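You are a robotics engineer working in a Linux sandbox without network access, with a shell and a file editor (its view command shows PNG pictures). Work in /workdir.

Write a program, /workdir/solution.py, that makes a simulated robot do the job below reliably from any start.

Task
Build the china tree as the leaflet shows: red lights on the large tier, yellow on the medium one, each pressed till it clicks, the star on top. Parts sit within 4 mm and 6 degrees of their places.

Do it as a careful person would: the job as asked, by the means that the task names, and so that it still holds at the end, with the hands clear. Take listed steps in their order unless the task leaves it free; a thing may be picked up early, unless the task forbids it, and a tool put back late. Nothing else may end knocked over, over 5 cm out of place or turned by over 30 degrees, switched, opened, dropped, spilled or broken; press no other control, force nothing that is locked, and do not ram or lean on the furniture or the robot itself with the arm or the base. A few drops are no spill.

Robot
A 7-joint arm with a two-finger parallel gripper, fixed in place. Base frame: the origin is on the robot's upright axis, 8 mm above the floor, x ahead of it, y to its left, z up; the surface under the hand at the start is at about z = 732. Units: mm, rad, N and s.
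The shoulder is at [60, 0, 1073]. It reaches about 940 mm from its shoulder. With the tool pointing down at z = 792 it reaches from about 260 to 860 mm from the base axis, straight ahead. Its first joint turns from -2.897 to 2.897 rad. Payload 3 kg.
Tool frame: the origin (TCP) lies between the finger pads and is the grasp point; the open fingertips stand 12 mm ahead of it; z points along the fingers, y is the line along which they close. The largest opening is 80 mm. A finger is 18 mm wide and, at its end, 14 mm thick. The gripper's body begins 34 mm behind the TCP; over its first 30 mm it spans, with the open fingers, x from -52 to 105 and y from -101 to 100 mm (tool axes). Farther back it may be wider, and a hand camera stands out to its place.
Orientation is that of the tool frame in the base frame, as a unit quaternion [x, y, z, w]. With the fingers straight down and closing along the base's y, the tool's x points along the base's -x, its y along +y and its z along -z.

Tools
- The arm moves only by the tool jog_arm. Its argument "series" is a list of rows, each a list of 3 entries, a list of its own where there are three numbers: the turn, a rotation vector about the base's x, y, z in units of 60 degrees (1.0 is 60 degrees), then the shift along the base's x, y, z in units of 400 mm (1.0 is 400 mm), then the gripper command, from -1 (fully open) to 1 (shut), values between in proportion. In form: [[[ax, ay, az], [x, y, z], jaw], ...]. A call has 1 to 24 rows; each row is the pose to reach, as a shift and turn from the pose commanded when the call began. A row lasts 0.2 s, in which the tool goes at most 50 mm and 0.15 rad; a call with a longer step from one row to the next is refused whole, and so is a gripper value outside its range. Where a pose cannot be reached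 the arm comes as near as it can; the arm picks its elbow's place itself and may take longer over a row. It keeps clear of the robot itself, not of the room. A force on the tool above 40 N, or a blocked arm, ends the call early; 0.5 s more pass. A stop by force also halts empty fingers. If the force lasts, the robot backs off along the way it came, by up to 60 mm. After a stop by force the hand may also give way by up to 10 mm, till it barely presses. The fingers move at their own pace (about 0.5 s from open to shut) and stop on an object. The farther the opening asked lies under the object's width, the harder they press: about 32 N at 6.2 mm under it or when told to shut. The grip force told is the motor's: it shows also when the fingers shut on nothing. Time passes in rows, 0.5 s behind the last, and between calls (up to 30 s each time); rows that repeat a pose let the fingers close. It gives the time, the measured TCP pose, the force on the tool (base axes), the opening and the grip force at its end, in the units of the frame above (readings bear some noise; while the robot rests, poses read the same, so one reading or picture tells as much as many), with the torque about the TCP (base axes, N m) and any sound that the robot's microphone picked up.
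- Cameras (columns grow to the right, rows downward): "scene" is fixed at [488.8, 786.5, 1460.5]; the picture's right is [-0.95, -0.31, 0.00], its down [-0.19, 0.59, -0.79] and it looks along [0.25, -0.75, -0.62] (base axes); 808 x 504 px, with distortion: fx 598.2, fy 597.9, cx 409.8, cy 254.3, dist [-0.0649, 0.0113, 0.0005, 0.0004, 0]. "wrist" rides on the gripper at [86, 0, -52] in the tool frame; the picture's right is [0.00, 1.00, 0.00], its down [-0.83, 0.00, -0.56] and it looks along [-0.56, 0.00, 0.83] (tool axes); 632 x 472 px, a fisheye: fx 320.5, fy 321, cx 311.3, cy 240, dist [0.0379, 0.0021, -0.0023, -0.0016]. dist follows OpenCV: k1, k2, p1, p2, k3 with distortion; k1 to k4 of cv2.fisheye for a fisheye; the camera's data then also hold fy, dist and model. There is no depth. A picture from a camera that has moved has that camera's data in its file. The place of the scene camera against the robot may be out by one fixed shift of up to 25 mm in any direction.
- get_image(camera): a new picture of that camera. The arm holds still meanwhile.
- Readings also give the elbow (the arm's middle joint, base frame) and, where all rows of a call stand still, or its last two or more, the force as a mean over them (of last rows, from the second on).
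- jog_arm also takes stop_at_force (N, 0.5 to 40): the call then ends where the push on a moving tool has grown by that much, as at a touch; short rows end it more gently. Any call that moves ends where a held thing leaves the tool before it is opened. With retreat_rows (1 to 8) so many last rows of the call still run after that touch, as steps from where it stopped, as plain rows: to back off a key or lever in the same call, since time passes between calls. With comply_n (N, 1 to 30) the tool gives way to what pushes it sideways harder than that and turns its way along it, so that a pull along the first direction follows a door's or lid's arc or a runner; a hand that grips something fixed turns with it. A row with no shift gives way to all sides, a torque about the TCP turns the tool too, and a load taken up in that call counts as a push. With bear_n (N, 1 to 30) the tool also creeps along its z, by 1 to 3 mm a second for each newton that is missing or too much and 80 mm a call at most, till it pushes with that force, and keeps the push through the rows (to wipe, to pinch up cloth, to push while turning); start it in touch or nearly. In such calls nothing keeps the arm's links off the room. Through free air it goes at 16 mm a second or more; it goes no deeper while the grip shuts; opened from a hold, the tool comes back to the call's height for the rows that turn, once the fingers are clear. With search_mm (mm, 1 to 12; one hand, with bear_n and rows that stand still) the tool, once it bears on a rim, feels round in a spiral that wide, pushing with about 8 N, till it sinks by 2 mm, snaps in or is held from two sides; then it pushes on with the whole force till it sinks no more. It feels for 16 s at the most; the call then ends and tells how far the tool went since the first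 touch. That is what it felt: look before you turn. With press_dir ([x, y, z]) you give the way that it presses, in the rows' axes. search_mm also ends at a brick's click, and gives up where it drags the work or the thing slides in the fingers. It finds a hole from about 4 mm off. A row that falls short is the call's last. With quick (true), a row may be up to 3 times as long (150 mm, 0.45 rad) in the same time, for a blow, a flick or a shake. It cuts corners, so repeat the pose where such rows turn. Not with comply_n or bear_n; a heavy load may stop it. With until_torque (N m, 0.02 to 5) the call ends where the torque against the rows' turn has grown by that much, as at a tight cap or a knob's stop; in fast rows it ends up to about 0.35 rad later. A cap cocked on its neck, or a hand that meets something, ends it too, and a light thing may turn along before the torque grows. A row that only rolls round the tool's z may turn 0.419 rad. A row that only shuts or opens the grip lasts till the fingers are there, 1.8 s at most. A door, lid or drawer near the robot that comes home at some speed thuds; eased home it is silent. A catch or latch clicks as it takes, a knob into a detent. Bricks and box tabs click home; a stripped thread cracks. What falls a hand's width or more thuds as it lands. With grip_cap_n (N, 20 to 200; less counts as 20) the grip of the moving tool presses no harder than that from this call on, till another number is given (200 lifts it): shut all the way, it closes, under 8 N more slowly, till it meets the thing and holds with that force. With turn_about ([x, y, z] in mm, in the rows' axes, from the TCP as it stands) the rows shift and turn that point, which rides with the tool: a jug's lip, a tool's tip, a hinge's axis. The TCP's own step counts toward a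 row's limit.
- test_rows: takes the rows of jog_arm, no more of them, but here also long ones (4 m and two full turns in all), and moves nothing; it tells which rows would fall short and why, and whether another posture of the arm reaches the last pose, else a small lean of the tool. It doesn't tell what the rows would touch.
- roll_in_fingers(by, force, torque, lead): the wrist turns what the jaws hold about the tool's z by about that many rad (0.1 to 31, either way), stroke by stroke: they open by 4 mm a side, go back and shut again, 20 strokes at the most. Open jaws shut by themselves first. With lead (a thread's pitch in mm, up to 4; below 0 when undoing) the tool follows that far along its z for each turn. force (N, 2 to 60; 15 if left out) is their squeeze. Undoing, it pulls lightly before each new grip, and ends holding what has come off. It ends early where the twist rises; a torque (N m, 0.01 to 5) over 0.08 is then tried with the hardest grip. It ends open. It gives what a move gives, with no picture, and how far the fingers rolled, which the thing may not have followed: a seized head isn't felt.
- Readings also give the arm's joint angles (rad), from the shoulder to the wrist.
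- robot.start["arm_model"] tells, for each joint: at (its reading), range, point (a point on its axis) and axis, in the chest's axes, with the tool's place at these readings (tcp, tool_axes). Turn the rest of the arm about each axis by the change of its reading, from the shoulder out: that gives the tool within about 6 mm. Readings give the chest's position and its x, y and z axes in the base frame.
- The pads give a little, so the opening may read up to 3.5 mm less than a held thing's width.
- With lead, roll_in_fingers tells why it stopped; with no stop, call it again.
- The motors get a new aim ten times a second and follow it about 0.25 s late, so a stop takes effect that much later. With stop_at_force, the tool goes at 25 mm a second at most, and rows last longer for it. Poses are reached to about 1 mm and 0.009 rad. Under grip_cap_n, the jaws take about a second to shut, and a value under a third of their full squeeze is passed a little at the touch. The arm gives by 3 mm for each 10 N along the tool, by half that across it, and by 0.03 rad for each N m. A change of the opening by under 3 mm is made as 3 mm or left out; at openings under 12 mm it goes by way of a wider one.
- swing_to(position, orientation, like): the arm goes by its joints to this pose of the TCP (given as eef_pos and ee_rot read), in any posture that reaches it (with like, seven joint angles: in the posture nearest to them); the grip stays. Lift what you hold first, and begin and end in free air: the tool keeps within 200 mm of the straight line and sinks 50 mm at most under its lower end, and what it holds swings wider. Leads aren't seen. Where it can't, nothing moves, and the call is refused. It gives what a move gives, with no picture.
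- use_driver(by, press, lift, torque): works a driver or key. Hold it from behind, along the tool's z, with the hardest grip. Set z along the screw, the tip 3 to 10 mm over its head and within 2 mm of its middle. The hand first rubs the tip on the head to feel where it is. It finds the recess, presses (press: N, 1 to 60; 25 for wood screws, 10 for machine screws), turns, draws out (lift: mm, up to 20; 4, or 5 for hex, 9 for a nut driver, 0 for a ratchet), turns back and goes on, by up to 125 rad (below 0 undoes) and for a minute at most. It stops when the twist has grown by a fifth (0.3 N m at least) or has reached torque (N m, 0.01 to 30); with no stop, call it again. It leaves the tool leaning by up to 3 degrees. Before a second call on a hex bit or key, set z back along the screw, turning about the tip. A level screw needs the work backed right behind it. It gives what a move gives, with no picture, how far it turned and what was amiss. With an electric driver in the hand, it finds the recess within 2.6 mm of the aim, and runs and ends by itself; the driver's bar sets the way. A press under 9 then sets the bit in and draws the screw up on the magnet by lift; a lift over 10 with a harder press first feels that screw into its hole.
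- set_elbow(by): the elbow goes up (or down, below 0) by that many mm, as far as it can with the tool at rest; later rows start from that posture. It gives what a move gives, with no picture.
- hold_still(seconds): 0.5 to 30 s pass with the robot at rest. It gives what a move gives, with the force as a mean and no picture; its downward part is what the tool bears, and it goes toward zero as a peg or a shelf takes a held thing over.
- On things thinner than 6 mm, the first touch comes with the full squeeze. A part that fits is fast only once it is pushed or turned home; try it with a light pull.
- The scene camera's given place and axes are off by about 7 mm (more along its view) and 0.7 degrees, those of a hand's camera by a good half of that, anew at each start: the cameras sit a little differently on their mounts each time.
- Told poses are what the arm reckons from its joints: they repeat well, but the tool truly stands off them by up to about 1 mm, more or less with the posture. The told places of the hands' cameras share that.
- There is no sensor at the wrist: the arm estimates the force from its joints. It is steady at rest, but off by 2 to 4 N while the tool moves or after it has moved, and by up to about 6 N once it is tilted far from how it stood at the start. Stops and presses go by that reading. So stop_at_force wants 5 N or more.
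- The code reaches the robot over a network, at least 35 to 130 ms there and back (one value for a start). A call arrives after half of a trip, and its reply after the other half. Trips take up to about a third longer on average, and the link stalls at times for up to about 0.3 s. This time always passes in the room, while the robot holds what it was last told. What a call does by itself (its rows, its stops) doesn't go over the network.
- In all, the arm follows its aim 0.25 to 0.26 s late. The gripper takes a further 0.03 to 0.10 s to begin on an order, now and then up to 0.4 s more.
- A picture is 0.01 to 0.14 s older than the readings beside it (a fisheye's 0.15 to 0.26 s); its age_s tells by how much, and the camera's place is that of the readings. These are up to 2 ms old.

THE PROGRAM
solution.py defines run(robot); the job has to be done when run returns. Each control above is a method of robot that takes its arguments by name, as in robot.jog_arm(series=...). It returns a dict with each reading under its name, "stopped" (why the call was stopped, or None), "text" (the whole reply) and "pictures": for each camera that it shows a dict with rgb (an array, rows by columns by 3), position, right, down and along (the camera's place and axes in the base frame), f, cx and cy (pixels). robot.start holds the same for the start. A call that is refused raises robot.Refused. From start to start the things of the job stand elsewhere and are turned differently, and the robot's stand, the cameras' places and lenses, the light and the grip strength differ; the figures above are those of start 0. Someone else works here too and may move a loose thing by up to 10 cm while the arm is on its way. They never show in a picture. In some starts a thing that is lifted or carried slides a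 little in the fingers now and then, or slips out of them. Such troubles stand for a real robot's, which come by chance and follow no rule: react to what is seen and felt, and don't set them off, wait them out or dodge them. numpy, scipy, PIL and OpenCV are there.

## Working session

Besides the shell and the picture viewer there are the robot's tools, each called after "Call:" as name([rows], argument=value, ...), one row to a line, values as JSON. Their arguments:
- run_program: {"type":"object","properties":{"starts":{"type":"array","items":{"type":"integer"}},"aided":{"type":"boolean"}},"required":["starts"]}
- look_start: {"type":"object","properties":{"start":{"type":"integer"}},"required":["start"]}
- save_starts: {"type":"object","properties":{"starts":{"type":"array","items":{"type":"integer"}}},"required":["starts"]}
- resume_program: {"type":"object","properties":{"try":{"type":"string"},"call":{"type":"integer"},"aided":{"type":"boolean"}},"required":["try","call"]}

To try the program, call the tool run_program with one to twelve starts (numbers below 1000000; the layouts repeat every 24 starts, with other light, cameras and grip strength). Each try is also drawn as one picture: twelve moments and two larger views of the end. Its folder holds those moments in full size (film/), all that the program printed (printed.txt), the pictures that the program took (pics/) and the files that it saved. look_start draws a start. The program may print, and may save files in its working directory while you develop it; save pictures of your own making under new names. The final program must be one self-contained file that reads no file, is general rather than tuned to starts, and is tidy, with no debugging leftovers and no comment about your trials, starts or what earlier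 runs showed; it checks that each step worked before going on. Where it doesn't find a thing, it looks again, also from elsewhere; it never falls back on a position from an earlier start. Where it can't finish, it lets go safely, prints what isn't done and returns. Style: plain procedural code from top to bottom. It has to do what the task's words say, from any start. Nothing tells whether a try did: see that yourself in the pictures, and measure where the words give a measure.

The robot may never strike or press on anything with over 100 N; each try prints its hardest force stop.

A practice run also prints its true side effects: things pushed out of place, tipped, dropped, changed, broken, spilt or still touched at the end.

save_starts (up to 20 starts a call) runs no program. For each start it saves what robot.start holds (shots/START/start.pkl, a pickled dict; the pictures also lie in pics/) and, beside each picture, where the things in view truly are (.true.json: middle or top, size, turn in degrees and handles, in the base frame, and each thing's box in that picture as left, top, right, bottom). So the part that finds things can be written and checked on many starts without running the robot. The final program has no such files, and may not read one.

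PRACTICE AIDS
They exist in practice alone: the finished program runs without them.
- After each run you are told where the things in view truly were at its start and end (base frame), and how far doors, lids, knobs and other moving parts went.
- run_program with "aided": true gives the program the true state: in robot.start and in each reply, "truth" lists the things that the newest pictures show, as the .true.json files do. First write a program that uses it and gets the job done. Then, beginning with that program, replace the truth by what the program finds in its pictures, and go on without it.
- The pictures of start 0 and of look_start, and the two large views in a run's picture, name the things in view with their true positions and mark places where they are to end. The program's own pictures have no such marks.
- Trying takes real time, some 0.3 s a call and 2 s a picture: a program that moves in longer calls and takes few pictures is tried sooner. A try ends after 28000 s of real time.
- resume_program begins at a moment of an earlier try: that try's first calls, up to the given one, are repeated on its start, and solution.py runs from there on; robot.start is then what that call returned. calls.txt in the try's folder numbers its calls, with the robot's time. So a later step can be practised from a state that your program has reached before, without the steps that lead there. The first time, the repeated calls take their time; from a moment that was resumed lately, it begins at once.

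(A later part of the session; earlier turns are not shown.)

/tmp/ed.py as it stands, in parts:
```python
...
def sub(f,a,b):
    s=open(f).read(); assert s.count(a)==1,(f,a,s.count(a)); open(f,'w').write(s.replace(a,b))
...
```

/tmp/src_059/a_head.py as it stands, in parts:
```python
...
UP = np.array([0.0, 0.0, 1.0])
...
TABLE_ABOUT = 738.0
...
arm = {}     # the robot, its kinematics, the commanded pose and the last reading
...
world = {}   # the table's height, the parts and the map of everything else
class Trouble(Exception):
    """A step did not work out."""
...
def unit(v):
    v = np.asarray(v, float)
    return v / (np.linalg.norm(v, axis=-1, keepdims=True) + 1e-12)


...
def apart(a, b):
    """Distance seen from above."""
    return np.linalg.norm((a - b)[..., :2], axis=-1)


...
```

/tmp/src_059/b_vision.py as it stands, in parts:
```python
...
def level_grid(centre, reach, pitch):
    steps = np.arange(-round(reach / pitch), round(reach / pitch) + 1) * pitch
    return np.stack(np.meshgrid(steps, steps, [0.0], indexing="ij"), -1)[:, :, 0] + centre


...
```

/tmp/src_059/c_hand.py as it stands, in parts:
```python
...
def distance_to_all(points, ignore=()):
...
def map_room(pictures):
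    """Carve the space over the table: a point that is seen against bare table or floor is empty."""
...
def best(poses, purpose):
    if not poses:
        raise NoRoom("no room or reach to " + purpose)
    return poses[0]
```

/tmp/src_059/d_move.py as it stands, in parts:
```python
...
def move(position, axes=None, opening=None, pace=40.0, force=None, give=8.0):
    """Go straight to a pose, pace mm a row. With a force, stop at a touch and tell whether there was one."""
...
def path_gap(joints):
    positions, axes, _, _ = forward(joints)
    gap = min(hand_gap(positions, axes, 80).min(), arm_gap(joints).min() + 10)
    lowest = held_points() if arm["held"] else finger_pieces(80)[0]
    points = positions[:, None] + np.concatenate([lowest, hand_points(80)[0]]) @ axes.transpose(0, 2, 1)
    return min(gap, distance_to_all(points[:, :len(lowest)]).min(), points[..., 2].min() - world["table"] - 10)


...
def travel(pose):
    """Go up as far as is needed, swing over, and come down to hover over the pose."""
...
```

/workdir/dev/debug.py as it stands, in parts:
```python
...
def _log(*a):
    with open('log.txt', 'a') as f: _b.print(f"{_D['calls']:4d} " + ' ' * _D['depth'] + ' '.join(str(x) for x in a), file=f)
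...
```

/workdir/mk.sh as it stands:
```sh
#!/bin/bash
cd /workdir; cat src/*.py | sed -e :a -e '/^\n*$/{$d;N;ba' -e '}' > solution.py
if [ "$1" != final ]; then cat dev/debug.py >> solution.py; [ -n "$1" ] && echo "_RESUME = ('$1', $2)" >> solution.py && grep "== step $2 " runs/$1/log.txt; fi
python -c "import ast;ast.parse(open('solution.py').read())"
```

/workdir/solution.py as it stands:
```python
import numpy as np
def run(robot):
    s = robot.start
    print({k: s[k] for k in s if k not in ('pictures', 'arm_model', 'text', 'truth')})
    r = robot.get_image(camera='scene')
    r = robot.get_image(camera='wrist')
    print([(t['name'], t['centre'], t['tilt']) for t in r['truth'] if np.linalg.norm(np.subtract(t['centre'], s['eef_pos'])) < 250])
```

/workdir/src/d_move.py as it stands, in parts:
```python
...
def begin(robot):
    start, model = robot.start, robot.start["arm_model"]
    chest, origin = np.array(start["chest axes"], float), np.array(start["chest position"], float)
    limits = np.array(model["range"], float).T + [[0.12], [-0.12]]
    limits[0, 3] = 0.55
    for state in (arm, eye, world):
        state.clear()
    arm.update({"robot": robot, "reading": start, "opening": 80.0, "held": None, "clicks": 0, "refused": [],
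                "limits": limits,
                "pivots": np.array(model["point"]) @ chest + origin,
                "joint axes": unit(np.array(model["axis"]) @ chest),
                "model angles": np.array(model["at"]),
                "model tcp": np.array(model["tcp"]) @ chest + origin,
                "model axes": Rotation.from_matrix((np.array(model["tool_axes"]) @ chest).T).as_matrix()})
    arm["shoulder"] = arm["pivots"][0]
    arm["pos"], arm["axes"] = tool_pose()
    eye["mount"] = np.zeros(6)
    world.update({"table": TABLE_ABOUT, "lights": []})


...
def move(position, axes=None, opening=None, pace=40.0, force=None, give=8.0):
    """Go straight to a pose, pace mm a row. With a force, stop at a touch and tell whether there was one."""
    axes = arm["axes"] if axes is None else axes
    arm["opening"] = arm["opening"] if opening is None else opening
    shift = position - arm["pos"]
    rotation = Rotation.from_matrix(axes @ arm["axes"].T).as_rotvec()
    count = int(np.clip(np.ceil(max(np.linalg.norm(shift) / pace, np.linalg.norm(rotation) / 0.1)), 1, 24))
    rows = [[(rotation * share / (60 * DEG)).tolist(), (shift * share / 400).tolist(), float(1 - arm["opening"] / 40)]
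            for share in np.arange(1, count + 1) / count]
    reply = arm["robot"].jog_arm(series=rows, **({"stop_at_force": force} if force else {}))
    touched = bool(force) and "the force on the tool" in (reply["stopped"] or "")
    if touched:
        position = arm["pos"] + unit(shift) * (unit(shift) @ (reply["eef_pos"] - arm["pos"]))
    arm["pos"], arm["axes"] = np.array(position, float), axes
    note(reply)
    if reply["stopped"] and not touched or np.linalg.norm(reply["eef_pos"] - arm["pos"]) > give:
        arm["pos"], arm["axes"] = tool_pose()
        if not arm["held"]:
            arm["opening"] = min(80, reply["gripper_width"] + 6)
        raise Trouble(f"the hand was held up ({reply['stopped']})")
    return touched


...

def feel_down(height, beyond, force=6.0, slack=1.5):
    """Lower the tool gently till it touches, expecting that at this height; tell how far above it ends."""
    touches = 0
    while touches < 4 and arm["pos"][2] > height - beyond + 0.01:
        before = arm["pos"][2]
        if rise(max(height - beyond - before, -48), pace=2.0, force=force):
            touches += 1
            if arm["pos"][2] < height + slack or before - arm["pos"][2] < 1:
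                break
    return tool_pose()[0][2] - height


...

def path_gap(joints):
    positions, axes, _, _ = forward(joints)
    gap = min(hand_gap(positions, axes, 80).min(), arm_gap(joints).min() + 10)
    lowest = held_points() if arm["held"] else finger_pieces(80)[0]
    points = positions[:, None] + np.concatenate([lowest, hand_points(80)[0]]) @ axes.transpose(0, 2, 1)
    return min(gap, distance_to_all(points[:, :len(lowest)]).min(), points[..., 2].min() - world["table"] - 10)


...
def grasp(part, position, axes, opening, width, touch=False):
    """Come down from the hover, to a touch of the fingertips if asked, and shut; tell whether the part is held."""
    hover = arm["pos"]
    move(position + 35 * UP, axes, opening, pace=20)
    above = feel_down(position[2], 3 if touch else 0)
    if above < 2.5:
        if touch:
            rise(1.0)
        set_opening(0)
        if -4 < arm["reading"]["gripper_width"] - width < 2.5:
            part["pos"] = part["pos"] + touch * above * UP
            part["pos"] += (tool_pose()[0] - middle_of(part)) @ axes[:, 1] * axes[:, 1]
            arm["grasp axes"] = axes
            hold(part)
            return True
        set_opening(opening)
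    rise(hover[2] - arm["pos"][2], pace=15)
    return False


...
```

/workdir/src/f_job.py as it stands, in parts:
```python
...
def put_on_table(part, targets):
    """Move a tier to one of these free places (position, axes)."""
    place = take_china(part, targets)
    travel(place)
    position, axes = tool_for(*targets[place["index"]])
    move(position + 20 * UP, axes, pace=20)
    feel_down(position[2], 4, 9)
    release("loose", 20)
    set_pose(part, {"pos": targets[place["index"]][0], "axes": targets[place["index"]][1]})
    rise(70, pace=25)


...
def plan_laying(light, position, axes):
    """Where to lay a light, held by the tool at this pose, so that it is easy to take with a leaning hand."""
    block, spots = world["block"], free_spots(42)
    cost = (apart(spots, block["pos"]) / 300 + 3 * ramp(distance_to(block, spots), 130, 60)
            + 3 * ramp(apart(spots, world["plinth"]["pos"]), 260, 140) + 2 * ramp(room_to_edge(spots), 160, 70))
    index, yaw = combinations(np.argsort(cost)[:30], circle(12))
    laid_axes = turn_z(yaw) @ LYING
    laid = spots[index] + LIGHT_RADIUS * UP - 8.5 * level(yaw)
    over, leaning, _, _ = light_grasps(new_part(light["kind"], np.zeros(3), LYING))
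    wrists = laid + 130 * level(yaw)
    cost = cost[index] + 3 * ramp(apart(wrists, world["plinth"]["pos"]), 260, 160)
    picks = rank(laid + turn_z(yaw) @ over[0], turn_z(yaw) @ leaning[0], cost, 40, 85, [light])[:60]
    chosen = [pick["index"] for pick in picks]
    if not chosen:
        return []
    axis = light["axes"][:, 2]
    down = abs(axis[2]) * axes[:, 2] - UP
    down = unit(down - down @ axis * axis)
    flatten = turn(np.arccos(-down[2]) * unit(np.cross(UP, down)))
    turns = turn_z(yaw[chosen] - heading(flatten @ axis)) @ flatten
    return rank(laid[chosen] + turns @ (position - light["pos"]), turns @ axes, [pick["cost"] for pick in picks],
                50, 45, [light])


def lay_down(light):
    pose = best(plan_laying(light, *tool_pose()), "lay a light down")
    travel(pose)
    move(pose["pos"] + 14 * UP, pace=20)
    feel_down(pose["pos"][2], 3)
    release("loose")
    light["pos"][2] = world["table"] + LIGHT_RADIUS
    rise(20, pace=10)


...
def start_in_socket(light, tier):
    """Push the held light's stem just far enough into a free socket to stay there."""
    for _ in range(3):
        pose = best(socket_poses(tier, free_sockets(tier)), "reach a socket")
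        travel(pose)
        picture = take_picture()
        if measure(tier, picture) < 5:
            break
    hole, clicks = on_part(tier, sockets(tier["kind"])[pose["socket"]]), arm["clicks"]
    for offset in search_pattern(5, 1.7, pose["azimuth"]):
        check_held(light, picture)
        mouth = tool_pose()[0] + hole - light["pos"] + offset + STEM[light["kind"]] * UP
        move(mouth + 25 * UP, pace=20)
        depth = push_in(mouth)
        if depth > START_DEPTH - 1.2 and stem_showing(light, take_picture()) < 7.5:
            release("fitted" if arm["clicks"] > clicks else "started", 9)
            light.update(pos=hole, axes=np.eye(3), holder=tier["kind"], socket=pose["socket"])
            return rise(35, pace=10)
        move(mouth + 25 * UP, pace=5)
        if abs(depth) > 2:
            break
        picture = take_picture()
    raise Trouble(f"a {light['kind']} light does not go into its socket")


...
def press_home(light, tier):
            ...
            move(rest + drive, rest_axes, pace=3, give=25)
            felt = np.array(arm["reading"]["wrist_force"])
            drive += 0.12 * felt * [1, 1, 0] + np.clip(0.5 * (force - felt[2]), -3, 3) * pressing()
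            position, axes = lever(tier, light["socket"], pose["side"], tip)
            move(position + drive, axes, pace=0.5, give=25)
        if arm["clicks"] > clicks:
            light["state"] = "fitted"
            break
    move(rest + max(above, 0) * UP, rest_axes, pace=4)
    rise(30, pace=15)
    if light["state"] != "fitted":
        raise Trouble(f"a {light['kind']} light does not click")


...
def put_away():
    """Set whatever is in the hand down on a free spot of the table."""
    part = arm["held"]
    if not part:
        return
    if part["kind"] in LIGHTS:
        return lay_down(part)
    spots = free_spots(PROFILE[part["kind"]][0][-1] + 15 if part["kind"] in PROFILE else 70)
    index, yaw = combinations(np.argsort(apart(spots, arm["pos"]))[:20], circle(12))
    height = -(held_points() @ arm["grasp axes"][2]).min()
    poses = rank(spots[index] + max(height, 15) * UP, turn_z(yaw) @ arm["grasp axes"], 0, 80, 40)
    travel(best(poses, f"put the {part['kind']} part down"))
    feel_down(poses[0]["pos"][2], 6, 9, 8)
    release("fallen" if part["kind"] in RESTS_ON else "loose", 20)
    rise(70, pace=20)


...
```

```bash
cd /workdir && cat src/b_vision.py
```

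```text
# ---------------------------------------------------------------- pictures

def camera_pose(picture, mount=None):
    """The camera's place and axes (rows), corrected by the mount's error."""
    mount = eye["mount"] if mount is None else mount
    return picture["position"] + mount[:3] @ picture["axes"], turn(mount[3:] * DEG).T @ picture["axes"]


def project(picture, points, mount=None):
    place, axes = camera_pose(picture, mount)
    seen = (points - place) @ axes.T
    radius = np.hypot(seen[..., 0], seen[..., 1]) + 1e-9
    angle = np.minimum(np.arctan2(radius, seen[..., 2]), 1.4)
    scale = angle * np.polyval([*picture["dist"][3::-1], 1], angle ** 2) / radius
    return seen[..., :2] * scale[..., None] * [picture["f"], picture["fy"]] + [picture["cx"], picture["cy"]]


def sample(image, pixels):
    return ndimage.map_coordinates(image, [pixels[..., 1], pixels[..., 0]], order=1, output=np.float32)


def ramp(value, low, high):
    return np.clip((value - low) / (high - low), 0, 1)


def blank_out(mask, pixels):
    cv2.fillConvexPoly(mask, cv2.convexHull(pixels.reshape(-1, 2).astype(np.int32)), 0)


def develop(raw):
    """Add to a picture how much each pixel looks like each material, and where the hand hides the view."""
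    picture = dict(raw, position=np.array(raw["position"], float))
    picture["axes"] = Rotation.from_matrix([raw["right"], raw["down"], raw["along"]]).as_matrix()
    position, axes, opening = raw["hand"]
    clear = np.zeros(raw["rgb"].shape[:2], np.uint8)
    cv2.circle(clear, (int(raw["cx"]), int(raw["cy"])), int(1.07 * raw["f"]), 1, -1)
    for piece in finger_pieces(opening) + [box_points([20], np.linspace(0, end, 5), [-35, -70]) for end in (-100, 100)]:
        blank_out(clear, project(picture, piece @ axes.T + position))
    margin = 9 if eye["mount"].any() else 41
    picture["clear"] = cv2.erode(clear, np.ones((margin, margin), np.uint8))

    logs = np.log(cv2.GaussianBlur(raw["rgb"].astype(np.float32), (0, 0), 0.8) + 4)
    chroma = logs[..., ::2] - logs[..., 1:2]
    if "wood" not in eye:
        eye["wood"] = np.median(chroma[picture["clear"] > 0], axis=0)
    warm, blue = np.moveaxis(chroma - eye["wood"], -1, 0)
    soft_warm, soft_blue = cv2.blur(warm, (3, 3)), cv2.blur(blue, (3, 3))
    picture["dark"] = -raw["rgb"][..., 0].astype(np.float32) / 100
    picture["shade"] = -logs[..., 1]
    picture["green"] = ramp(-warm, 0.08, 0.18) * ramp(blue, 0.3, 0.2)
    picture["red"] = ramp(warm + 0.8 * np.minimum(blue, 0.1), 0.25, 0.7)
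    picture["yellow"] = picture["star"] = ramp(-blue - 0.7 * abs(warm), 0.08, 0.4)
    picture["teak"] = ramp(warm, 0.1, 0.22)
    picture["white"] = ramp(soft_blue, 0.02, 0.1) * ramp(abs(soft_warm + 0.04), 0.12, 0.07)
    picture["wood"] = ramp(abs(soft_warm), 0.09, 0.05) * ramp(abs(soft_blue + 0.03), 0.105, 0.075)
    return picture


def looks_like(pictures, colour, points):
    """For each picture how much each point has this colour; nan where it is out of view."""
    values = []
    for picture in pictures:
        pixels = project(picture, points)
        values.append(np.where(sample(picture["clear"], pixels) > 0.99, sample(picture[colour], pixels), np.nan))
    return np.array(values)


def mean_seen(values, axis=None, unseen=0.0):
    return (np.nansum(values, axis) + 1e-6 * unseen) / (np.sum(~np.isnan(values), axis) + 1e-6)


def level_grid(centre, reach, pitch):
    steps = np.arange(-round(reach / pitch), round(reach / pitch) + 1) * pitch
    return np.stack(np.meshgrid(steps, steps, [0.0], indexing="ij"), -1)[:, :, 0] + centre


def mean_under(image, mask):
    return cv2.filter2D(image.astype(np.float32), -1, (mask / mask.sum()).astype(np.float32),
                        borderType=cv2.BORDER_CONSTANT)


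# ---------------------------------------------------------------- measuring by edges

def outlines(part, viewpoint):
    """The colour that fills a part's outlines, the outlines (closed curves) and which points face the camera."""
    kind = part["kind"]
    if kind == "block":
        curves = on_part(part, BLOCK_HOLES[:, None] + 3.2 * level(circle(16)))
        return "dark", curves, np.ones(curves.shape[:2], bool)
    if kind == "plinth":
        curves = on_part(part, 73 * level(circle(120)) + 8.5 * UP)[None]
        return "white", curves, np.ones(curves.shape[:2], bool)
    view = (viewpoint - part["pos"]) @ part["axes"]
    points = rim(kind, 160)
    slope = np.sum((view - points)[:, :2] * unit(points[:, :2]), 1) / (view[2] - RIM_HEIGHT)
    facing = (slope > (-0.3 if kind == "small" else -0.6)) & (slope < 1.3)
    return "dark", on_part(part, points)[None], facing[None]


def find_edges(picture, part, reach, mount):
    """Search across a part's predicted outlines for the true ones."""
    colour, curves, facing = outlines(part, camera_pose(picture, mount)[0])
    pixels = project(picture, curves, mount)
    tangent = unit(np.roll(pixels, -1, 1) - np.roll(pixels, 1, 1))
    normal = tangent[..., ::-1] * [1, -1]
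    normal *= np.sign(np.sum(normal * (pixels - pixels.mean(1, keepdims=True)), (1, 2), keepdims=True))
    steps = np.arange(-reach - 1, reach + 1.01, 0.2)
    lines = pixels[:, :, None] + normal[:, :, None] * steps[:, None]
    drop = -5 * ndimage.gaussian_filter1d(sample(picture[colour], lines), 4, order=1, mode="nearest")
    facing = facing & (sample(picture["clear"], lines).min(-1) > 0.99)
    return pixels + normal * steps[drop.argmax(-1)][..., None], normal, facing & (drop.max(-1) > 0.06), facing


def fit(part, pictures, freedom, frame=np.eye(3), reaches=(6, 3, 2), mount_freedom=(0,) * 6):
    """Fit a part's pose, and the camera's mount if that is left free, to the edges in the pictures.

    A freedom is the expected error along and about the frame's axes (mm, degrees). Returns the
    part at its new pose, the mount, and the share of its visible outline that lies on an edge."""
    scale = np.array([*freedom, *mount_freedom], float)
    free = np.flatnonzero(scale)

    def apply(x):
        change = np.zeros(12)
        change[free] = x * scale[free]
        moved = dict(part, pos=part["pos"] + frame @ change[:3], axes=turn(frame @ change[3:6] * DEG) @ part["axes"])
        return moved, eye["mount"] + change[6:]

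    def misfit(x, edges):
        moved, mount = apply(x)
        gaps = [0.3 * x]
        for picture, (pixels, normal, found, _) in zip(pictures, edges):
            curves = outlines(moved, camera_pose(picture, mount)[0])[1]
            gaps.append(np.sum((project(picture, curves, mount) - pixels) * normal, -1)[found])
        return np.concatenate(gaps)

    x = np.zeros(len(free))
    for reach in reaches:
        moved, mount = apply(x)
        edges = [find_edges(picture, moved, reach, mount) for picture in pictures]
        x = least_squares(misfit, x, loss="soft_l1" if reach > 3 else "cauchy", f_scale=0.6, args=(edges,),
                          max_nfev=25).x
    on_edge = np.sum(abs(misfit(x, edges)[len(x):]) < (1.7 if part["kind"] == "plinth" else 1.0))
    return *apply(x), on_edge / sum(max(visible.sum(), 0.3 * visible.size) for *_, visible in edges)


# ---------------------------------------------------------------- finding the parts

def find_shape(kind, pictures, centre, reach):
    """Roughly find the plinth, a tier or the block, with its foot at the centre's height,
    by its colour, its size and the bare table round it."""
    colour, height = {"plinth": ("white", 9), "block": ("teak", 16)}.get(kind, ("green", RIM_HEIGHT))
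    grid = level_grid(centre + height * UP, reach + 130, 4)
    inside = mean_seen(looks_like(pictures, colour, grid), 0, 0.4)
    around = np.nan_to_num(np.fmax.reduce(looks_like(pictures, "wood", grid)), nan=0.5)
    offsets = level_grid(0, 140, 4)
    best_score, best = 0.4, None
    for yaw in np.arange(0, 180, 4) * DEG if kind == "block" else [0.0]:
        if kind == "block":
            beyond = (abs(offsets @ turn_z(yaw)) - BLOCK_SIZE / 2)[..., :2].max(-1)
        else:
            beyond = np.linalg.norm(offsets, axis=-1) - RIM_RADIUS.get(kind, 74)
        score = mean_under(inside, (beyond < 0) & (beyond > -30)) - mean_under(inside, (beyond > 2) & (beyond < 16))
        if centre[2] < world["table"] + 20:
            score *= ramp(mean_under(around, (beyond > 12) & (beyond < 26)), 0.1, 0.5)
        if score.max() > best_score:
            position = grid.reshape(-1, 3)[score.argmax()] - height * UP
            best_score, best = score.max(), new_part(kind, position, turn_z(yaw))
    return best


def hole_contrast(pictures, centres):
    """How much darker than their edge these spots are."""
    middle = looks_like(pictures, "shade", centres[..., None, :] + 1.3 * level(circle(3)))
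    edge = looks_like(pictures, "shade", centres[..., None, :] + 5.5 * level(circle(6)))
    return mean_seen(np.clip(middle.mean(-1) - edge.mean(-1), -0.2, 0.6), (0, -1))


def align(part, pictures):
    """Settle a roughly found part: a tier by its lobes and sockets, the block by its holes."""
    kind = part["kind"]
    if kind == "plinth":
        return part
    shifts = level_grid(part["pos"], 12, 2).reshape(-1, 1, 1, 3)
    if kind == "block":
        axes = turn_z(yaw_of(part) + np.add(*combinations([0, 180], np.arange(-6, 7, 2))) * DEG)
        score = hole_contrast(pictures, shifts + BLOCK_HOLES @ axes.transpose(0, 2, 1))
    else:
        axes = turn_z(np.arange(0, 45, 5) * DEG)
        inner, outer = (looks_like(pictures, "dark", shifts + rim(kind, 64, outward) @ axes.transpose(0, 2, 1))
                        for outward in (-2.5, 2.5))
        score = mean_seen(np.clip(inner - outer, -0.6, 0.6), (0, -1))
    i, j = np.unravel_index(score.argmax(), score.shape)
    return dict(part, pos=shifts[i, 0, 0], axes=axes[j])


def face_sockets(tier, pictures):
    """Turn a tier's frame by whole lobes, so that it fits the sockets and the lights in them."""
    if tier["kind"] not in SOCKET_RADIUS:
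        return tier
    filled = [light["socket"] for light in lights_on(tier)]

    def score(choice):
        holes = on_part(choice, sockets(tier["kind"]))
        lit = mean_seen(looks_like(pictures, COLOUR[tier["kind"]], holes[:, None] + np.outer([9, 13, 17], UP)), (0, -1))
        return np.where(np.isin(range(4), filled), lit, hole_contrast(pictures, holes)).sum()

    return max((dict(tier, axes=tier["axes"] @ turn_z(angle)) for angle in circle(8)), key=lambda t: round(score(t), 3))


def stands_in(colour, pictures, hole):
    """Whether a light of this colour, or the star, stands in the hole."""
    heights = [20, 28, 36] if colour == "star" else [4, 10, 16]
    return mean_seen(looks_like(pictures, colour, hole + np.outer(heights, UP))) > 0.7


def tip_offset(light, picture):
    """How far the tip of a light that is started in a socket stands to one side."""
    heights, radii = LIGHT_SHAPE[LIGHT_SHAPE[:, 0] >= 0].T[..., None, None]
    body = ((radii + 0.6) * level(circle(16)) + (heights + 4.4) * UP).reshape(-1, 3)
    foot, middle = project(picture, light["pos"] + np.outer([0, 17], UP))
    pixels = middle - 60 + np.mgrid[:240, :240].T / 2
    upper_half = (sample(picture[light["kind"]], pixels) - 0.5) * ((pixels - middle) @ (middle - foot) > 0)

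    def cover(offset):
        outside = np.ones(upper_half.shape, np.uint8)
        leaning = light["pos"] + body + np.outer(body[:, 2] / body[:, 2].max(), offset)
        blank_out(outside, 2 * (project(picture, leaning) - pixels[0, 0]) + 0.5)
        return upper_half[outside == 0].sum()

    return max(level_grid(0, 8, 0.5).reshape(-1, 3), key=cover)


def match_light(colour, picture, centre):
    """The lying light that fits best close to this spot, and how well it fits (0 to 1)."""
    grid = level_grid(centre, 36, 0.75)
    image = mean_seen(looks_like([picture], colour, grid), 0).astype(np.float32)
    offsets = level_grid(0, 24, 0.75)
    view = camera_pose(picture)[0] - centre
    rays = offsets + np.linspace(-5.6, 5.6, 9).reshape(-1, 1, 1, 1) * view / view[2]
    best_score, best = 0.0, None
    for yaw in circle(90):
        along, across, height = np.moveaxis(rays @ turn_z(yaw), -1, 0)
        radius = np.interp(along + 8.5, *LIGHT_SHAPE.T, left=-1, right=-1)
        template = ramp(np.max(radius - np.hypot(across, height), 0), -0.7, 0.7).astype(np.float32)
        nearby = cv2.matchTemplate(image ** 2, cv2.dilate(template, np.ones((11, 11))), cv2.TM_CCORR)
        score = 2 * cv2.matchTemplate(image, template, cv2.TM_CCORR) / (nearby + np.sum(template ** 2))
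        if score.max() > best_score:
            i, j = np.add(np.unravel_index(score.argmax(), score.shape), len(offsets) // 2)
            best_score, best = score.max(), new_part(colour, grid[i, j] - 8.5 * level(yaw), turn_z(yaw) @ LYING)
    return best, best_score


def find_lights(colour, pictures, centre, reach):
    """The lights of one colour that lie at the centre's height, the surest first."""
    grid = level_grid(centre, reach, 3)
    fill = mean_seen(looks_like(pictures, colour, grid), 0)
    radius = np.linalg.norm(level_grid(0, 30, 3), axis=-1)
    score = mean_under(fill, radius < 9) - 2 * mean_under(fill, (radius > 22) & (radius < 30))
    peaks = (score == ndimage.maximum_filter(score, 7)) & (score > 0.15) & (room_to_edge(grid) > 5)
    found = []
    for spot in grid[peaks][np.argsort(-score[peaks])][:10]:
        views = [picture for picture in pictures
                 if looks_like([picture], colour, spot + 3 * level(circle(6))).mean() > 0.3
                 and not np.isnan(looks_like([picture], colour, spot + 20 * level(circle(8))).sum())
                 and in_sight(camera_pose(picture)[0], spot)]
        if views:
            light, quality = match_light(colour, min(views, key=lambda p: apart(p["position"], spot)), spot)
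            if quality > 0.7 and all(apart(middle_of(light), middle_of(other)) > 9 for other in found):
                found.append(light)
    return found


def single_out(kind, picture):
    """Mark the colour of a tier or the star as the sought one, and hide the other parts of that colour."""
    clear = picture["clear"].copy()
    for other in lights_of("yellow") if kind == "star" else [world[tier] for tier in RIM_RADIUS if tier != kind]:
        radii, heights = np.array(PROFILE.get(other["kind"], ([8, 6], [-3, 30])))[..., None, None]
        blank_out(clear, project(picture, on_part(other, (radii + 4) * level(circle(16)) + heights * UP)))
    return dict(picture, clear=clear, sought=picture["star" if kind == "star" else "green"])


def spot_fallen(kind, pictures):
    """Roughly find a fallen tier or star: the spot that shows its colour in the most pictures."""
    pictures = [single_out(kind, picture) for picture in pictures]
    grid = level_grid(world["centre"], 700, 5)
    likely = ramp(room_to_edge(grid), 10, 50) * (apart(grid, arm["shoulder"]) < 900)
    best_score, best = 0.3, world[RESTS_ON[kind]]["pos"] + (SEAT_HEIGHT[kind] + MIDDLE) * UP
    for height in range(5, 200, 10):
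        seen = looks_like(pictures, "sought", grid + height * UP)
        fill = np.nansum(seen, 0) / (np.sum(~np.isnan(seen), 0) + 1.5)
        score = likely * ndimage.uniform_filter(fill, round(RIM_RADIUS.get(kind, 16) / 4))
        if height > 60:
            score *= apart(grid, world["plinth"]["pos"]) < 120
        if score.max() > best_score:
            best_score, best = score.max(), grid.reshape(-1, 3)[score.argmax()] + height * UP
    return best


def marks(kind):
    """Points of a tier or the star, from its middle, and the way that those on the border of its colour face."""
    if kind == "star":
        corners = box_points([0], [-3, 3], [12, STAR_RADIUS - 7, STAR_RADIUS - 2]) @ star_turns()
        points = np.concatenate([*corners, box_points([-1.5, 1.5], [-1.5, 1.5], [-40, -34, -26])])
        return points, np.zeros_like(points)
    width, height = NECK[kind]
    points = [rim(kind, 48), rim(kind, 16, 7.5) - 8.5 * UP, (width / 2 - 2) * level(circle(12)) + height * UP]
    facing = [level(circle(48)) + 1.5 * UP, level(circle(16)) - 5 * UP, np.zeros((12, 3))]
    return np.concatenate(points) - MIDDLE * UP, np.concatenate(facing)


def fit_fallen(kind, pictures, spot):
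    """Improve many guesses at a fallen part's pose by chance steps; give the best and its misfit in pixels."""
    pictures = [single_out(kind, picture) for picture in pictures]
    masks = [picture["sought"] > 0.5 for picture in pictures]
    depths = [ndimage.distance_transform_edt(mask).clip(0, 2) - ndimage.distance_transform_edt(~mask) for mask in masks]
    points, facing = marks(kind)

    def misfit(middles, axes):
        placed = middles[:, None] + points @ axes.transpose(0, 2, 1)
        total = ramp(placed[..., 2].min(1) - world["table"], 0, -40)
        for depth, picture in zip(depths, pictures):
            seen = sample(depth, project(picture, placed).clip(0, np.subtract(depth.shape[::-1], 1)))
            hidden = np.sum((picture["position"] - placed) * (facing @ axes.transpose(0, 2, 1)), -1) < 0
            error = np.where(hidden, 2, np.where(facing.any(1), abs(seen), 2 - seen))
            total += 3 * np.log1p(error / 3).mean(1) / len(pictures)
        if kind in NECK:
            neck = placed[:, -1]
            total += ramp(distance_to_all(neck, [world[kind]]), 0, -10)
            total += ramp(axes[:, 2, 2], -0.7, -0.8) - 0.5 * np.nan_to_num(looks_like(pictures, "sought", neck)).mean(0)
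        return total

    chance, count = np.random.default_rng(0), 600
    middles, axes = np.tile(spot, (count, 1)), Rotation.from_quat(chance.normal(size=(count, 4))).as_matrix()
    misfits = misfit(middles, axes)
    for step in np.geomspace(1, 0.015, 600):
        shifted = middles + chance.normal(0, 6 * step, (count, 3))
        turned = turn(chance.normal(0, step / 4, (count, 3))) @ axes
        tried = misfit(shifted, turned)
        better = tried < misfits
        middles[better], axes[better], misfits[better] = shifted[better], turned[better], tried[better]
    i = misfits.argmin()
    return new_part(kind, middles[i] - MIDDLE * axes[i, :, 2], axes[i], "fallen"), misfits[i]
```

```bash
cd /workdir && cat src/e_survey.py; sed -n 298,324p src/f_job.py
```

```text
# ---------------------------------------------------------------- getting to know the table

def work_direction():
    """The heading from the shoulder to the green parts, by the fixed camera."""
    scene = arm["robot"].start["pictures"]["scene"]
    red, green, blue = np.moveaxis(cv2.blur(scene["rgb"], (5, 5)) + 4.0, -1, 0)
    rows, columns = np.nonzero((green > 1.25 * red) & (green > 1.15 * blue))
    rays = np.stack([(columns - scene["cx"]) / scene["f"], (rows - scene["cy"]) / scene["f"], np.ones(len(rows))], -1)
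    rays = rays @ np.array([scene["right"], scene["down"], scene["along"]])
    rays = rays[rays[:, 2] < -0.1]
    spots = scene["position"] + rays * (world["table"] + 30 - scene["position"][2]) / rays[:, 2:] - arm["shoulder"]
    spots = spots[np.hypot(spots[:, 0], spots[:, 1]) < 950]
    if len(spots) < 200:
        return heading(arm["pos"] - arm["shoulder"])
    return np.percentile(heading(spots), [2, 98]).mean()


def overview(stations):
    """Pictures from high over the table; a station is a distance and an angle from the work direction."""
    pictures = []
    for distance, angle in stations:
        azimuth = world["direction"] + angle * DEG
        position = arm["shoulder"] * [1, 1, 0] + distance * level(azimuth) + (world["table"] + 350) * UP
        poses = rank(position, tool_axes(np.array([azimuth + np.pi]), -0.55), 0, 80, 0)
        if poses:
            with suppress(arm["robot"].Refused):
                travel(poses[0])
            pictures.append(take_picture())
    return pictures


def find_large_parts(pictures):
    """Find the block and whatever china stands loose; tell what is not found."""
    missing = []
    for kind in ("block", *PROFILE):
        if kind not in world or world[kind]["state"] == "loose":
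            part = find_shape(kind, pictures, world["centre"], 650)
            if part is None:
                missing.append(kind)
            elif kind not in world or np.linalg.norm(part["pos"] - world[kind]["pos"]) > 8:
                view = [min(pictures, key=lambda p: apart(p["position"], part["pos"]))]
                set_pose(world.setdefault(kind, part), face_sockets(align(part, view), view))
    return missing


def find_loose_lights(pictures):
    """Find the lights that lie on the table or the block; tell the colours of which too few are found."""
    block = world["block"]
    world["lights"] = [light for light in world["lights"] if light["state"] != "loose"]
    for colour in LIGHTS:
        lying = []
        for light in find_lights(colour, pictures, world["centre"] + LIGHT_RADIUS * UP, 750):
            around = np.fmax.reduce(looks_like(pictures, "wood", middle_of(light) + 26 * level(circle(24))))
            if apart(light["pos"], arm["shoulder"]) < 920 and mean_seen(around) > 0.3:
                lying.append(light)
        for light in find_lights(colour, pictures, block["pos"] + (BLOCK_SIZE[2] + LIGHT_RADIUS) * UP, 140):
            others = [*lying, *world["lights"], world["star"]]
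            nearest = min(apart(middle_of(light), middle_of(other)) for other in others)
            if distance_to(block, middle_of(light)) < LIGHT_RADIUS + 0.5 and nearest > 25:
                lying.append(light)
        world["lights"] += lying[:4 - len(lights_of(colour))]
    return [colour for colour in LIGHTS if len(lights_of(colour)) < 4]


def find_upright(tier, overviews):
    """Find a fallen tier that has landed upright, on its seat or on the table."""
    for centre, reach, state in ((seat_of(tier["kind"])[0], 0, "fitted"), (world["centre"], 650, "loose")):
        rough = find_shape(tier["kind"], overviews, centre, reach)
        if rough:
            views = sorted(overviews, key=lambda picture: apart(picture["position"], rough["pos"]))[:3]
            found, _, quality = fit(align(rough, views), views, (3, 3, 3, 1, 1, 3))
            in_place = apart(found["pos"], centre) < reach + 5 and abs(found["pos"][2] - centre[2]) < 4
            if quality > 0.55 and in_place and lean_of(found) < 2.5 * DEG:
                return new_part(tier["kind"], [*found["pos"][:2], centre[2]], turn_z(yaw_of(found)), state)
    return None


def look_round(spot, radius):
    """Pictures from up to three sides of a thing of this radius."""
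    pictures = []
    for side in circle(3):
        azimuth, tilt, distance = combinations(side + np.array([0, -0.5, 0.5]), [0, -0.2, -0.5], [75, 120, 170])
        axes = tool_axes(azimuth, tilt)
        positions = spot - (distance + radius)[:, None] * axes[:, :, 2]
        for pose in rank(positions, axes, distance / 30 - 8 * tilt + 4 * abs(azimuth - side), 80, 0):
            if in_sight(pose["pos"] + pose["axes"] @ CAMERA, spot + radius * UP, 5):
                travel(pose)
                pictures.append(take_picture())
                break
    return pictures


def find_fallen(part, pictures):
    """Find a fallen tier or star and see how it rests; tell whether that worked."""
    kind = part["kind"]
    found = find_upright(part, pictures) if kind in RIM_RADIUS else None
    if not found:
        spot = spot_fallen(kind, pictures)
        set_pose(part, new_part(kind, spot - MIDDLE * UP, turn_z(yaw_of(part))))
        pictures = look_round(spot, RIM_RADIUS.get(kind, 0))
        found, misfit = fit_fallen(kind, pictures, spot) if len(pictures) > 1 else (None, np.inf)
        if misfit > 1.3:
            return False
    if kind in RIM_RADIUS:
        found["axes"] = max(found["axes"] @ turn_z(circle(8)), key=lambda axes: np.sum(axes * part["axes"]))
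        found = face_sockets(found, pictures)
    set_pose(part, found)
    part["state"] = found["state"]
    if part["state"] == "fitted":
        world[RESTS_ON[kind]]["state"] = "fitted"
    return True


def lights_of(colour, *states):
    return [light for light in world["lights"] if light["kind"] == colour and (light["state"] in states or not states)]


def set_pose(part, found):
    """Give a part a new pose, and take along what stands in it."""
    for other in all_parts():
        if other["state"] not in ("loose", "fallen") and other.get("holder") == part["kind"]:
            other["pos"] = on_part(found, (other["pos"] - part["pos"]) @ part["axes"])
            other["axes"] = found["axes"] @ part["axes"].T @ other["axes"]
    part["pos"], part["axes"] = found["pos"], found["axes"]


def lights_on(tier):
    return lights_of(COLOUR.get(tier["kind"]), "started", "fitted")


def measure(part, picture):
    """Measure the block, the plinth or a tier in a close picture; tell how far it is from where it was."""
    kind = part["kind"]
    freedom = {"plinth": (3, 3, 0, 0, 0, 0), "block": (3, 3, 3, 0, 0, 2)}.get(kind, (3, 3, 1, 0.5, 0.5, 3))
    if kind in RIM_RADIUS and apart(picture["position"], part["pos"]) > 130:
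        freedom = (3, 3, 0, 0, 0, 3)
    found, _, quality = fit(part, [picture], freedom)
    if quality < (0.8 if kind == "block" else 0.7):
        upright = dict(part, axes=turn_z(yaw_of(part)))
        for rough in (upright, find_shape(kind, [picture], part["pos"], 120)):
            if rough:
                other, _, other_quality = fit(align(rough, [picture]), [picture], freedom)
                if other_quality > quality + 0.05:
                    found, quality = other, other_quality
    if quality < 0.55:
        raise Trouble(f"the {kind} part is not where it was")
    moved = apart(found["pos"], part["pos"])
    if kind in RIM_RADIUS:
        lobes = round((yaw_of(part) - yaw_of(found)) / (45 * DEG))
        found["axes"] = found["axes"] @ turn_z(lobes * 45 * DEG)
        moved += RIM_RADIUS[kind] * abs(wrap(yaw_of(part) - yaw_of(found))) / 2
        if part["state"] == "loose" and (moved > 8 or apart(picture["position"], part["pos"]) < 130):
            found = face_sockets(found, [picture])
    set_pose(part, found)
    return moved


def free_spots(room, ignore=()):
    """Places on the table, in easy reach, with this much room round them."""
    spots = level_grid(world["centre"], 600, 25).reshape(-1, 3)
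    spots = spots[(abs(apart(spots, arm["shoulder"]) - 540) < 180) & (room_to_edge(spots) > max(room, 70))]
    spots = spots[distance_to_all(spots + 5 * UP, ignore) > room] if len(spots) else spots
    if not len(spots):
        raise Trouble("there is no free place on the table")
    return spots


def touch_table(picture):
    """Feel the table's height with the shut fingers, near the block."""
    spots = free_spots(50)
    patches = spots[:, None] + level_grid(0, 40, 4).reshape(-1, 3)
    spots = spots[sum(looks_like([picture], colour, patches)[0] for colour in LIGHTS).max(1) < 0.7]
    spots = spots[np.argsort(apart(spots, world["block"]["pos"]))[:40]]
    axes = tool_axes(heading(spots - arm["shoulder"]) + np.pi, 0)
    pose = best(rank(spots + FINGERTIP * UP, axes, apart(spots, world["block"]["pos"]) / 100, 20, 60), "feel the table")
    travel(pose)
    rise(-25, opening=14, pace=8)
    above = feel_down(pose["pos"][2] - 35, 0)
    if above < 1.5:
        raise Trouble("the table is not felt")
    set_table(tool_pose()[0][2] - FINGERTIP)


def set_table(height):
    change = (height - world["table"]) * UP
    for part in all_parts():
        part["pos"] = part["pos"] + change
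    world.update({"table": height, "centre": world["centre"] + change, "map corner": world["map corner"] + change})


def calibrate():
    """Turn the hand over the block's holes to learn how the camera sits; see what stands in the holes."""
    block = world["block"]
    close_up = look_down_on(block["pos"], 230)
    measure(block, close_up)
    height, block["pos"][2] = block["pos"][2], world["table"]
    set_table(height)
    world["star"] = dict(new_part("star", on_part(block, STAR_HOLE), block["axes"], "standing"), holder="block")
    touch_table(close_up)
    position = on_part(block, BLOCK_HOLES.mean(0)) + 90 * UP
    pictures, places = [], []
    for azimuth in heading(position - arm["shoulder"]) + np.array([2.8, 0.8, -1.2]):
        travel(best(rank(position, tool_axes(np.array([azimuth]), 0), 0, 80, 0), "look at the block"))
        pictures.append(take_picture())
        measure(block, pictures[-1])
        places.append(block["pos"])
    equations = [np.hstack([np.eye(3), -picture["axes"].T]) for picture in pictures] + [[[0, 0, 9, 0, 0, 0]]]
    answer = np.linalg.lstsq(np.concatenate(equations), np.append(places, 9 * world["table"]), rcond=None)[0]
    eye["mount"][:3] += answer[3:]
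    found, eye["mount"], quality = fit(dict(block, pos=answer[:3]), pictures, (3, 3, 0, 0.1, 0.1, 2),
                                       mount_freedom=(4, 4, 4, 0.5, 0.5, 0))
    if quality < 0.7 or np.linalg.norm(eye["mount"][:3]) > 22:
        eye["mount"] = np.zeros(6)
        raise Trouble("the views of the block do not agree")
    set_pose(block, found)
    find_standing_lights(pictures)


def find_standing_lights(pictures):
    world["lights"] = [light for light in world["lights"] if light["state"] != "standing"]
    for hole in on_part(world["block"], BLOCK_HOLES):
        for colour in LIGHTS:
            if stands_in(colour, pictures, hole):
                world["lights"].append(dict(new_part(colour, hole, np.eye(3), "standing"), holder="block"))


def inspect(tier):
    """Measure a tier from above, and see in which of its sockets lights stand."""
    picture = look_down_on(tier["pos"], 230)
    measure(tier, picture)
    if tier["kind"] not in COLOUR:
        return
    colour, known = COLOUR[tier["kind"]], {light["socket"]: light["state"] for light in lights_on(tier)}
    world["lights"] = [light for light in world["lights"] if light.get("holder") != tier["kind"]]
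    for socket, hole in enumerate(on_part(tier, sockets(tier["kind"]))):
        if stands_in(colour, [picture], hole + 3 * UP):
            light = new_part(colour, hole, np.eye(3), known.get(socket, "started"))
            world["lights"].append(dict(light, holder=tier["kind"], socket=socket))


def survey():
    """Look over the whole table, and farther afield if something is missing."""
    if "direction" not in world:
        world["direction"] = work_direction()
        world["centre"] = arm["shoulder"] * [1, 1, 0] + 620 * level(world["direction"]) + world["table"] * UP
        world.update({"map corner": world["centre"], "room map": np.arange(-150.0, 300, 10).reshape(1, 1, -1)})
    pictures = []
    for stations in ([(500, 0), (500, -30), (720, -22), (720, 0), (720, 22), (500, 30)],
                     [(650, 48), (480, 65), (420, 15), (420, -15), (480, -65), (650, -48), (800, -12), (800, 12)]):
        pictures += overview(stations)
        missing = find_large_parts(pictures)
        if "block" in missing:
            continue
        if not eye["mount"].any():
            map_room(pictures)
            calibrate()
            pictures = [develop(picture) for picture in pictures]
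            missing = find_large_parts(pictures)
        fallen = [part for part in all_parts() if part["state"] == "fallen"]
        missing += [part["kind"] for part in fallen if not find_fallen(part, pictures)]
        map_room(pictures)
        for kind, colour in COLOUR.items():
            if lights_of(colour, "started") and world[kind]["state"] != "fallen":
                inspect(world[kind])
        missing += find_loose_lights(pictures)
        if not missing:
            return
    lost = [kind for kind in missing if kind not in LIGHTS and world.get(kind, {}).get("state") != "loose"]
    if lost or not eye["mount"].any():
        raise Trouble("not found: " + ", ".join(missing))


    there = stands_in(part["kind"], [picture], part["pos"])
    if not there or not grasp(part, part["pos"] + offset, pick["axes"], width + 10, width):
        part["state"] = "fallen" if part["kind"] == "star" else "standing" if there else "loose"
        raise Trouble(f"the {part['kind']} part cannot be taken from the block")
    rise(18, pace=8)


def take_standing(light):
    """Take a light from the block with the hand tilted as it is at the sockets."""
    azimuth = circle(24)
    picks = rank(light["pos"] + 16.5 * UP - 7 * level(azimuth), tool_axes(azimuth, UPRIGHT_TILT), 0, 22, 70, [light])
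    take_from_block(light, best(picks, "reach into the block"), 2 * LIGHT_RADIUS)


def lever(tier, socket, side, tip):
    """The tool pose with one fingertip on the tier's ledge and the other this high over a socket."""
    radius, height = LEDGE[tier["kind"]]
    span = SOCKET_RADIUS[tier["kind"]] - radius
    outward = level(circle(4)[socket])
    rock = turn(np.cross(UP, outward) * np.arcsin((height - SOCKET_HEIGHT - tip) / span))
    position = radius * outward + height * UP + rock @ (STRADDLE[tier["kind"]][0] * outward + FINGERTIP * UP)
    yaw = turn_z(yaw_of(tier))
    return tier["pos"] + yaw @ position, yaw @ rock @ tool_axes(heading(outward) + side * np.pi / 2, 0)


def lever_poses(tier, socket):
    """Poses from which the hand can rock onto the light in a socket."""
```

```bash
cd /workdir && cat dev/ed.py && python - <<'EOF'
import sys; sys.path.insert(0,'dev')
from ed import *
sub(D, '''    world.update({"table": TABLE_ABOUT, "lights": []})''', '''    world.update({"table": TABLE_ABOUT, "lights": [], "bumps": []})''')
sub(D, '''            arm["opening"] = min(80, reply["gripper_width"] + 6)
''', '''            arm["opening"] = min(80, reply["gripper_width"] + 6)
        world["bumps"].append(arm["pos"])
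''')
sub(D, '''def feel_down(''', '''def come_down(position, axes=None, opening=None):
    """Go down through what should be free air, slowly enough to stop at a thing that someone has put there."""
    hover = arm["pos"]
    if move(position, axes, opening, pace=4, force=9):
        world["bumps"].append(arm["pos"])
        move(hover, pace=10)
        raise Trouble("something is in the hand's way")


def feel_down(''')
sub(D, '''    move(position + 35 * UP, axes, opening, pace=20)''', '''    come_down(position + 35 * UP, axes, opening)''')
sub(D, '''def path_gap(joints):
''', '''def path_gap(joints):
    """The free room along a way, which has to pass over whatever may be moved about on the table."""
''')
sub(D, '''points[..., 2].min() - world["table"] - 10)''', '''points[..., 2].min() - world["table"] - 75)''')
sub(S, '''        raise Trouble("there is no free place on the table")
''', '''        raise Trouble("there is no free place on the table")
    for bump in world["bumps"]:
        spots = spots[apart(spots, bump) >= min(200, np.median(apart(spots, bump)))]
''')
sub(S, '''    """Places on the table, in easy reach, with this much room round them."""''',
       '''    """Places on the table, in easy reach, with this much room round them, away from where the hand met something."""''')
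sub(S, '''        map_room(pictures)
        for kind, colour''', '''        map_room(pictures)
        world["bumps"] = []
        for kind, colour''')
sub(F, '''    move(position + 20 * UP, axes, pace=20)''', '''    come_down(position + 20 * UP, axes)''')
sub(F, '''                50, 45, [light])''', '''                50, 85, [light])''')
sub(F, '''    move(pose["pos"] + 14 * UP, pace=20)''', '''    come_down(pose["pos"] + 14 * UP)''')
sub(F, '''        move(mouth + 25 * UP, pace=20)''', '''        come_down(mouth + 25 * UP)''')
sub(F, '''0, 80, 40)
    travel(best(poses, f"put''', '''0, 80, 70)
    travel(best(poses, f"put''')
sub(F, '''    move(rest + max(above, 0) * UP, rest_axes, pace=4)''', '''    move(rest + (max(above, 0) + 2) * UP, rest_axes, pace=4)''')
EOF
grep -n "np.arange(60, 480" src/*.py; ./mk.sh
```

```text
import re
def sub(f,a,b):
    s=open(f).read(); assert s.count(a)==1,(f,a,s.count(a)); open(f,'w').write(s.replace(a,b))
def fn(f,name,new):
    s=open(f).read(); m=re.search(r'^def %s\(.*?(?=^\S|\Z)'%name,s,re.S|re.M); assert m,name
    open(f,'w').write(s[:m.start()]+(new.strip('\n')+'\n\n\n' if new else '')+s[m.end():])
A,B,C,D,S,F=['src/'+n for n in 'a_head.py b_vision.py c_hand.py d_move.py e_survey.py f_job.py'.split()]; G='dev/debug.py'
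src/d_move.py:137:    for floor in world["table"] + np.arange(60, 480, 20):
```

```bash
cd /workdir && cat >> dev/debug.py <<'EOF'
_BLIND = []
_ld = lay_down
def lay_down(light):
    global free_spots
    if not _BLIND: return _ld(light)
    kind, lo, hi = _BLIND.pop(0); part = world[kind]; true = part['pos']; fs = free_spots
    part['pos'] = true + 100 * unit((true - arm['shoulder']) * [1, 1, 0])
    def free_spots(room, ignore=()):
        s = level_grid(true, 120, 10).reshape(-1, 3)
        s = s[(apart(s, true) > lo) & (apart(s, true) < hi)]
        return s[distance_to_all(s + 5 * UP) > 30]
    _log('FORCED blind', kind, true)
    try: _ld(light)
    finally: free_spots = fs
EOF
./mk.sh && echo "_BLIND = [('small', 0, 35)]" >> solution.py
```

```text
(no output)
```

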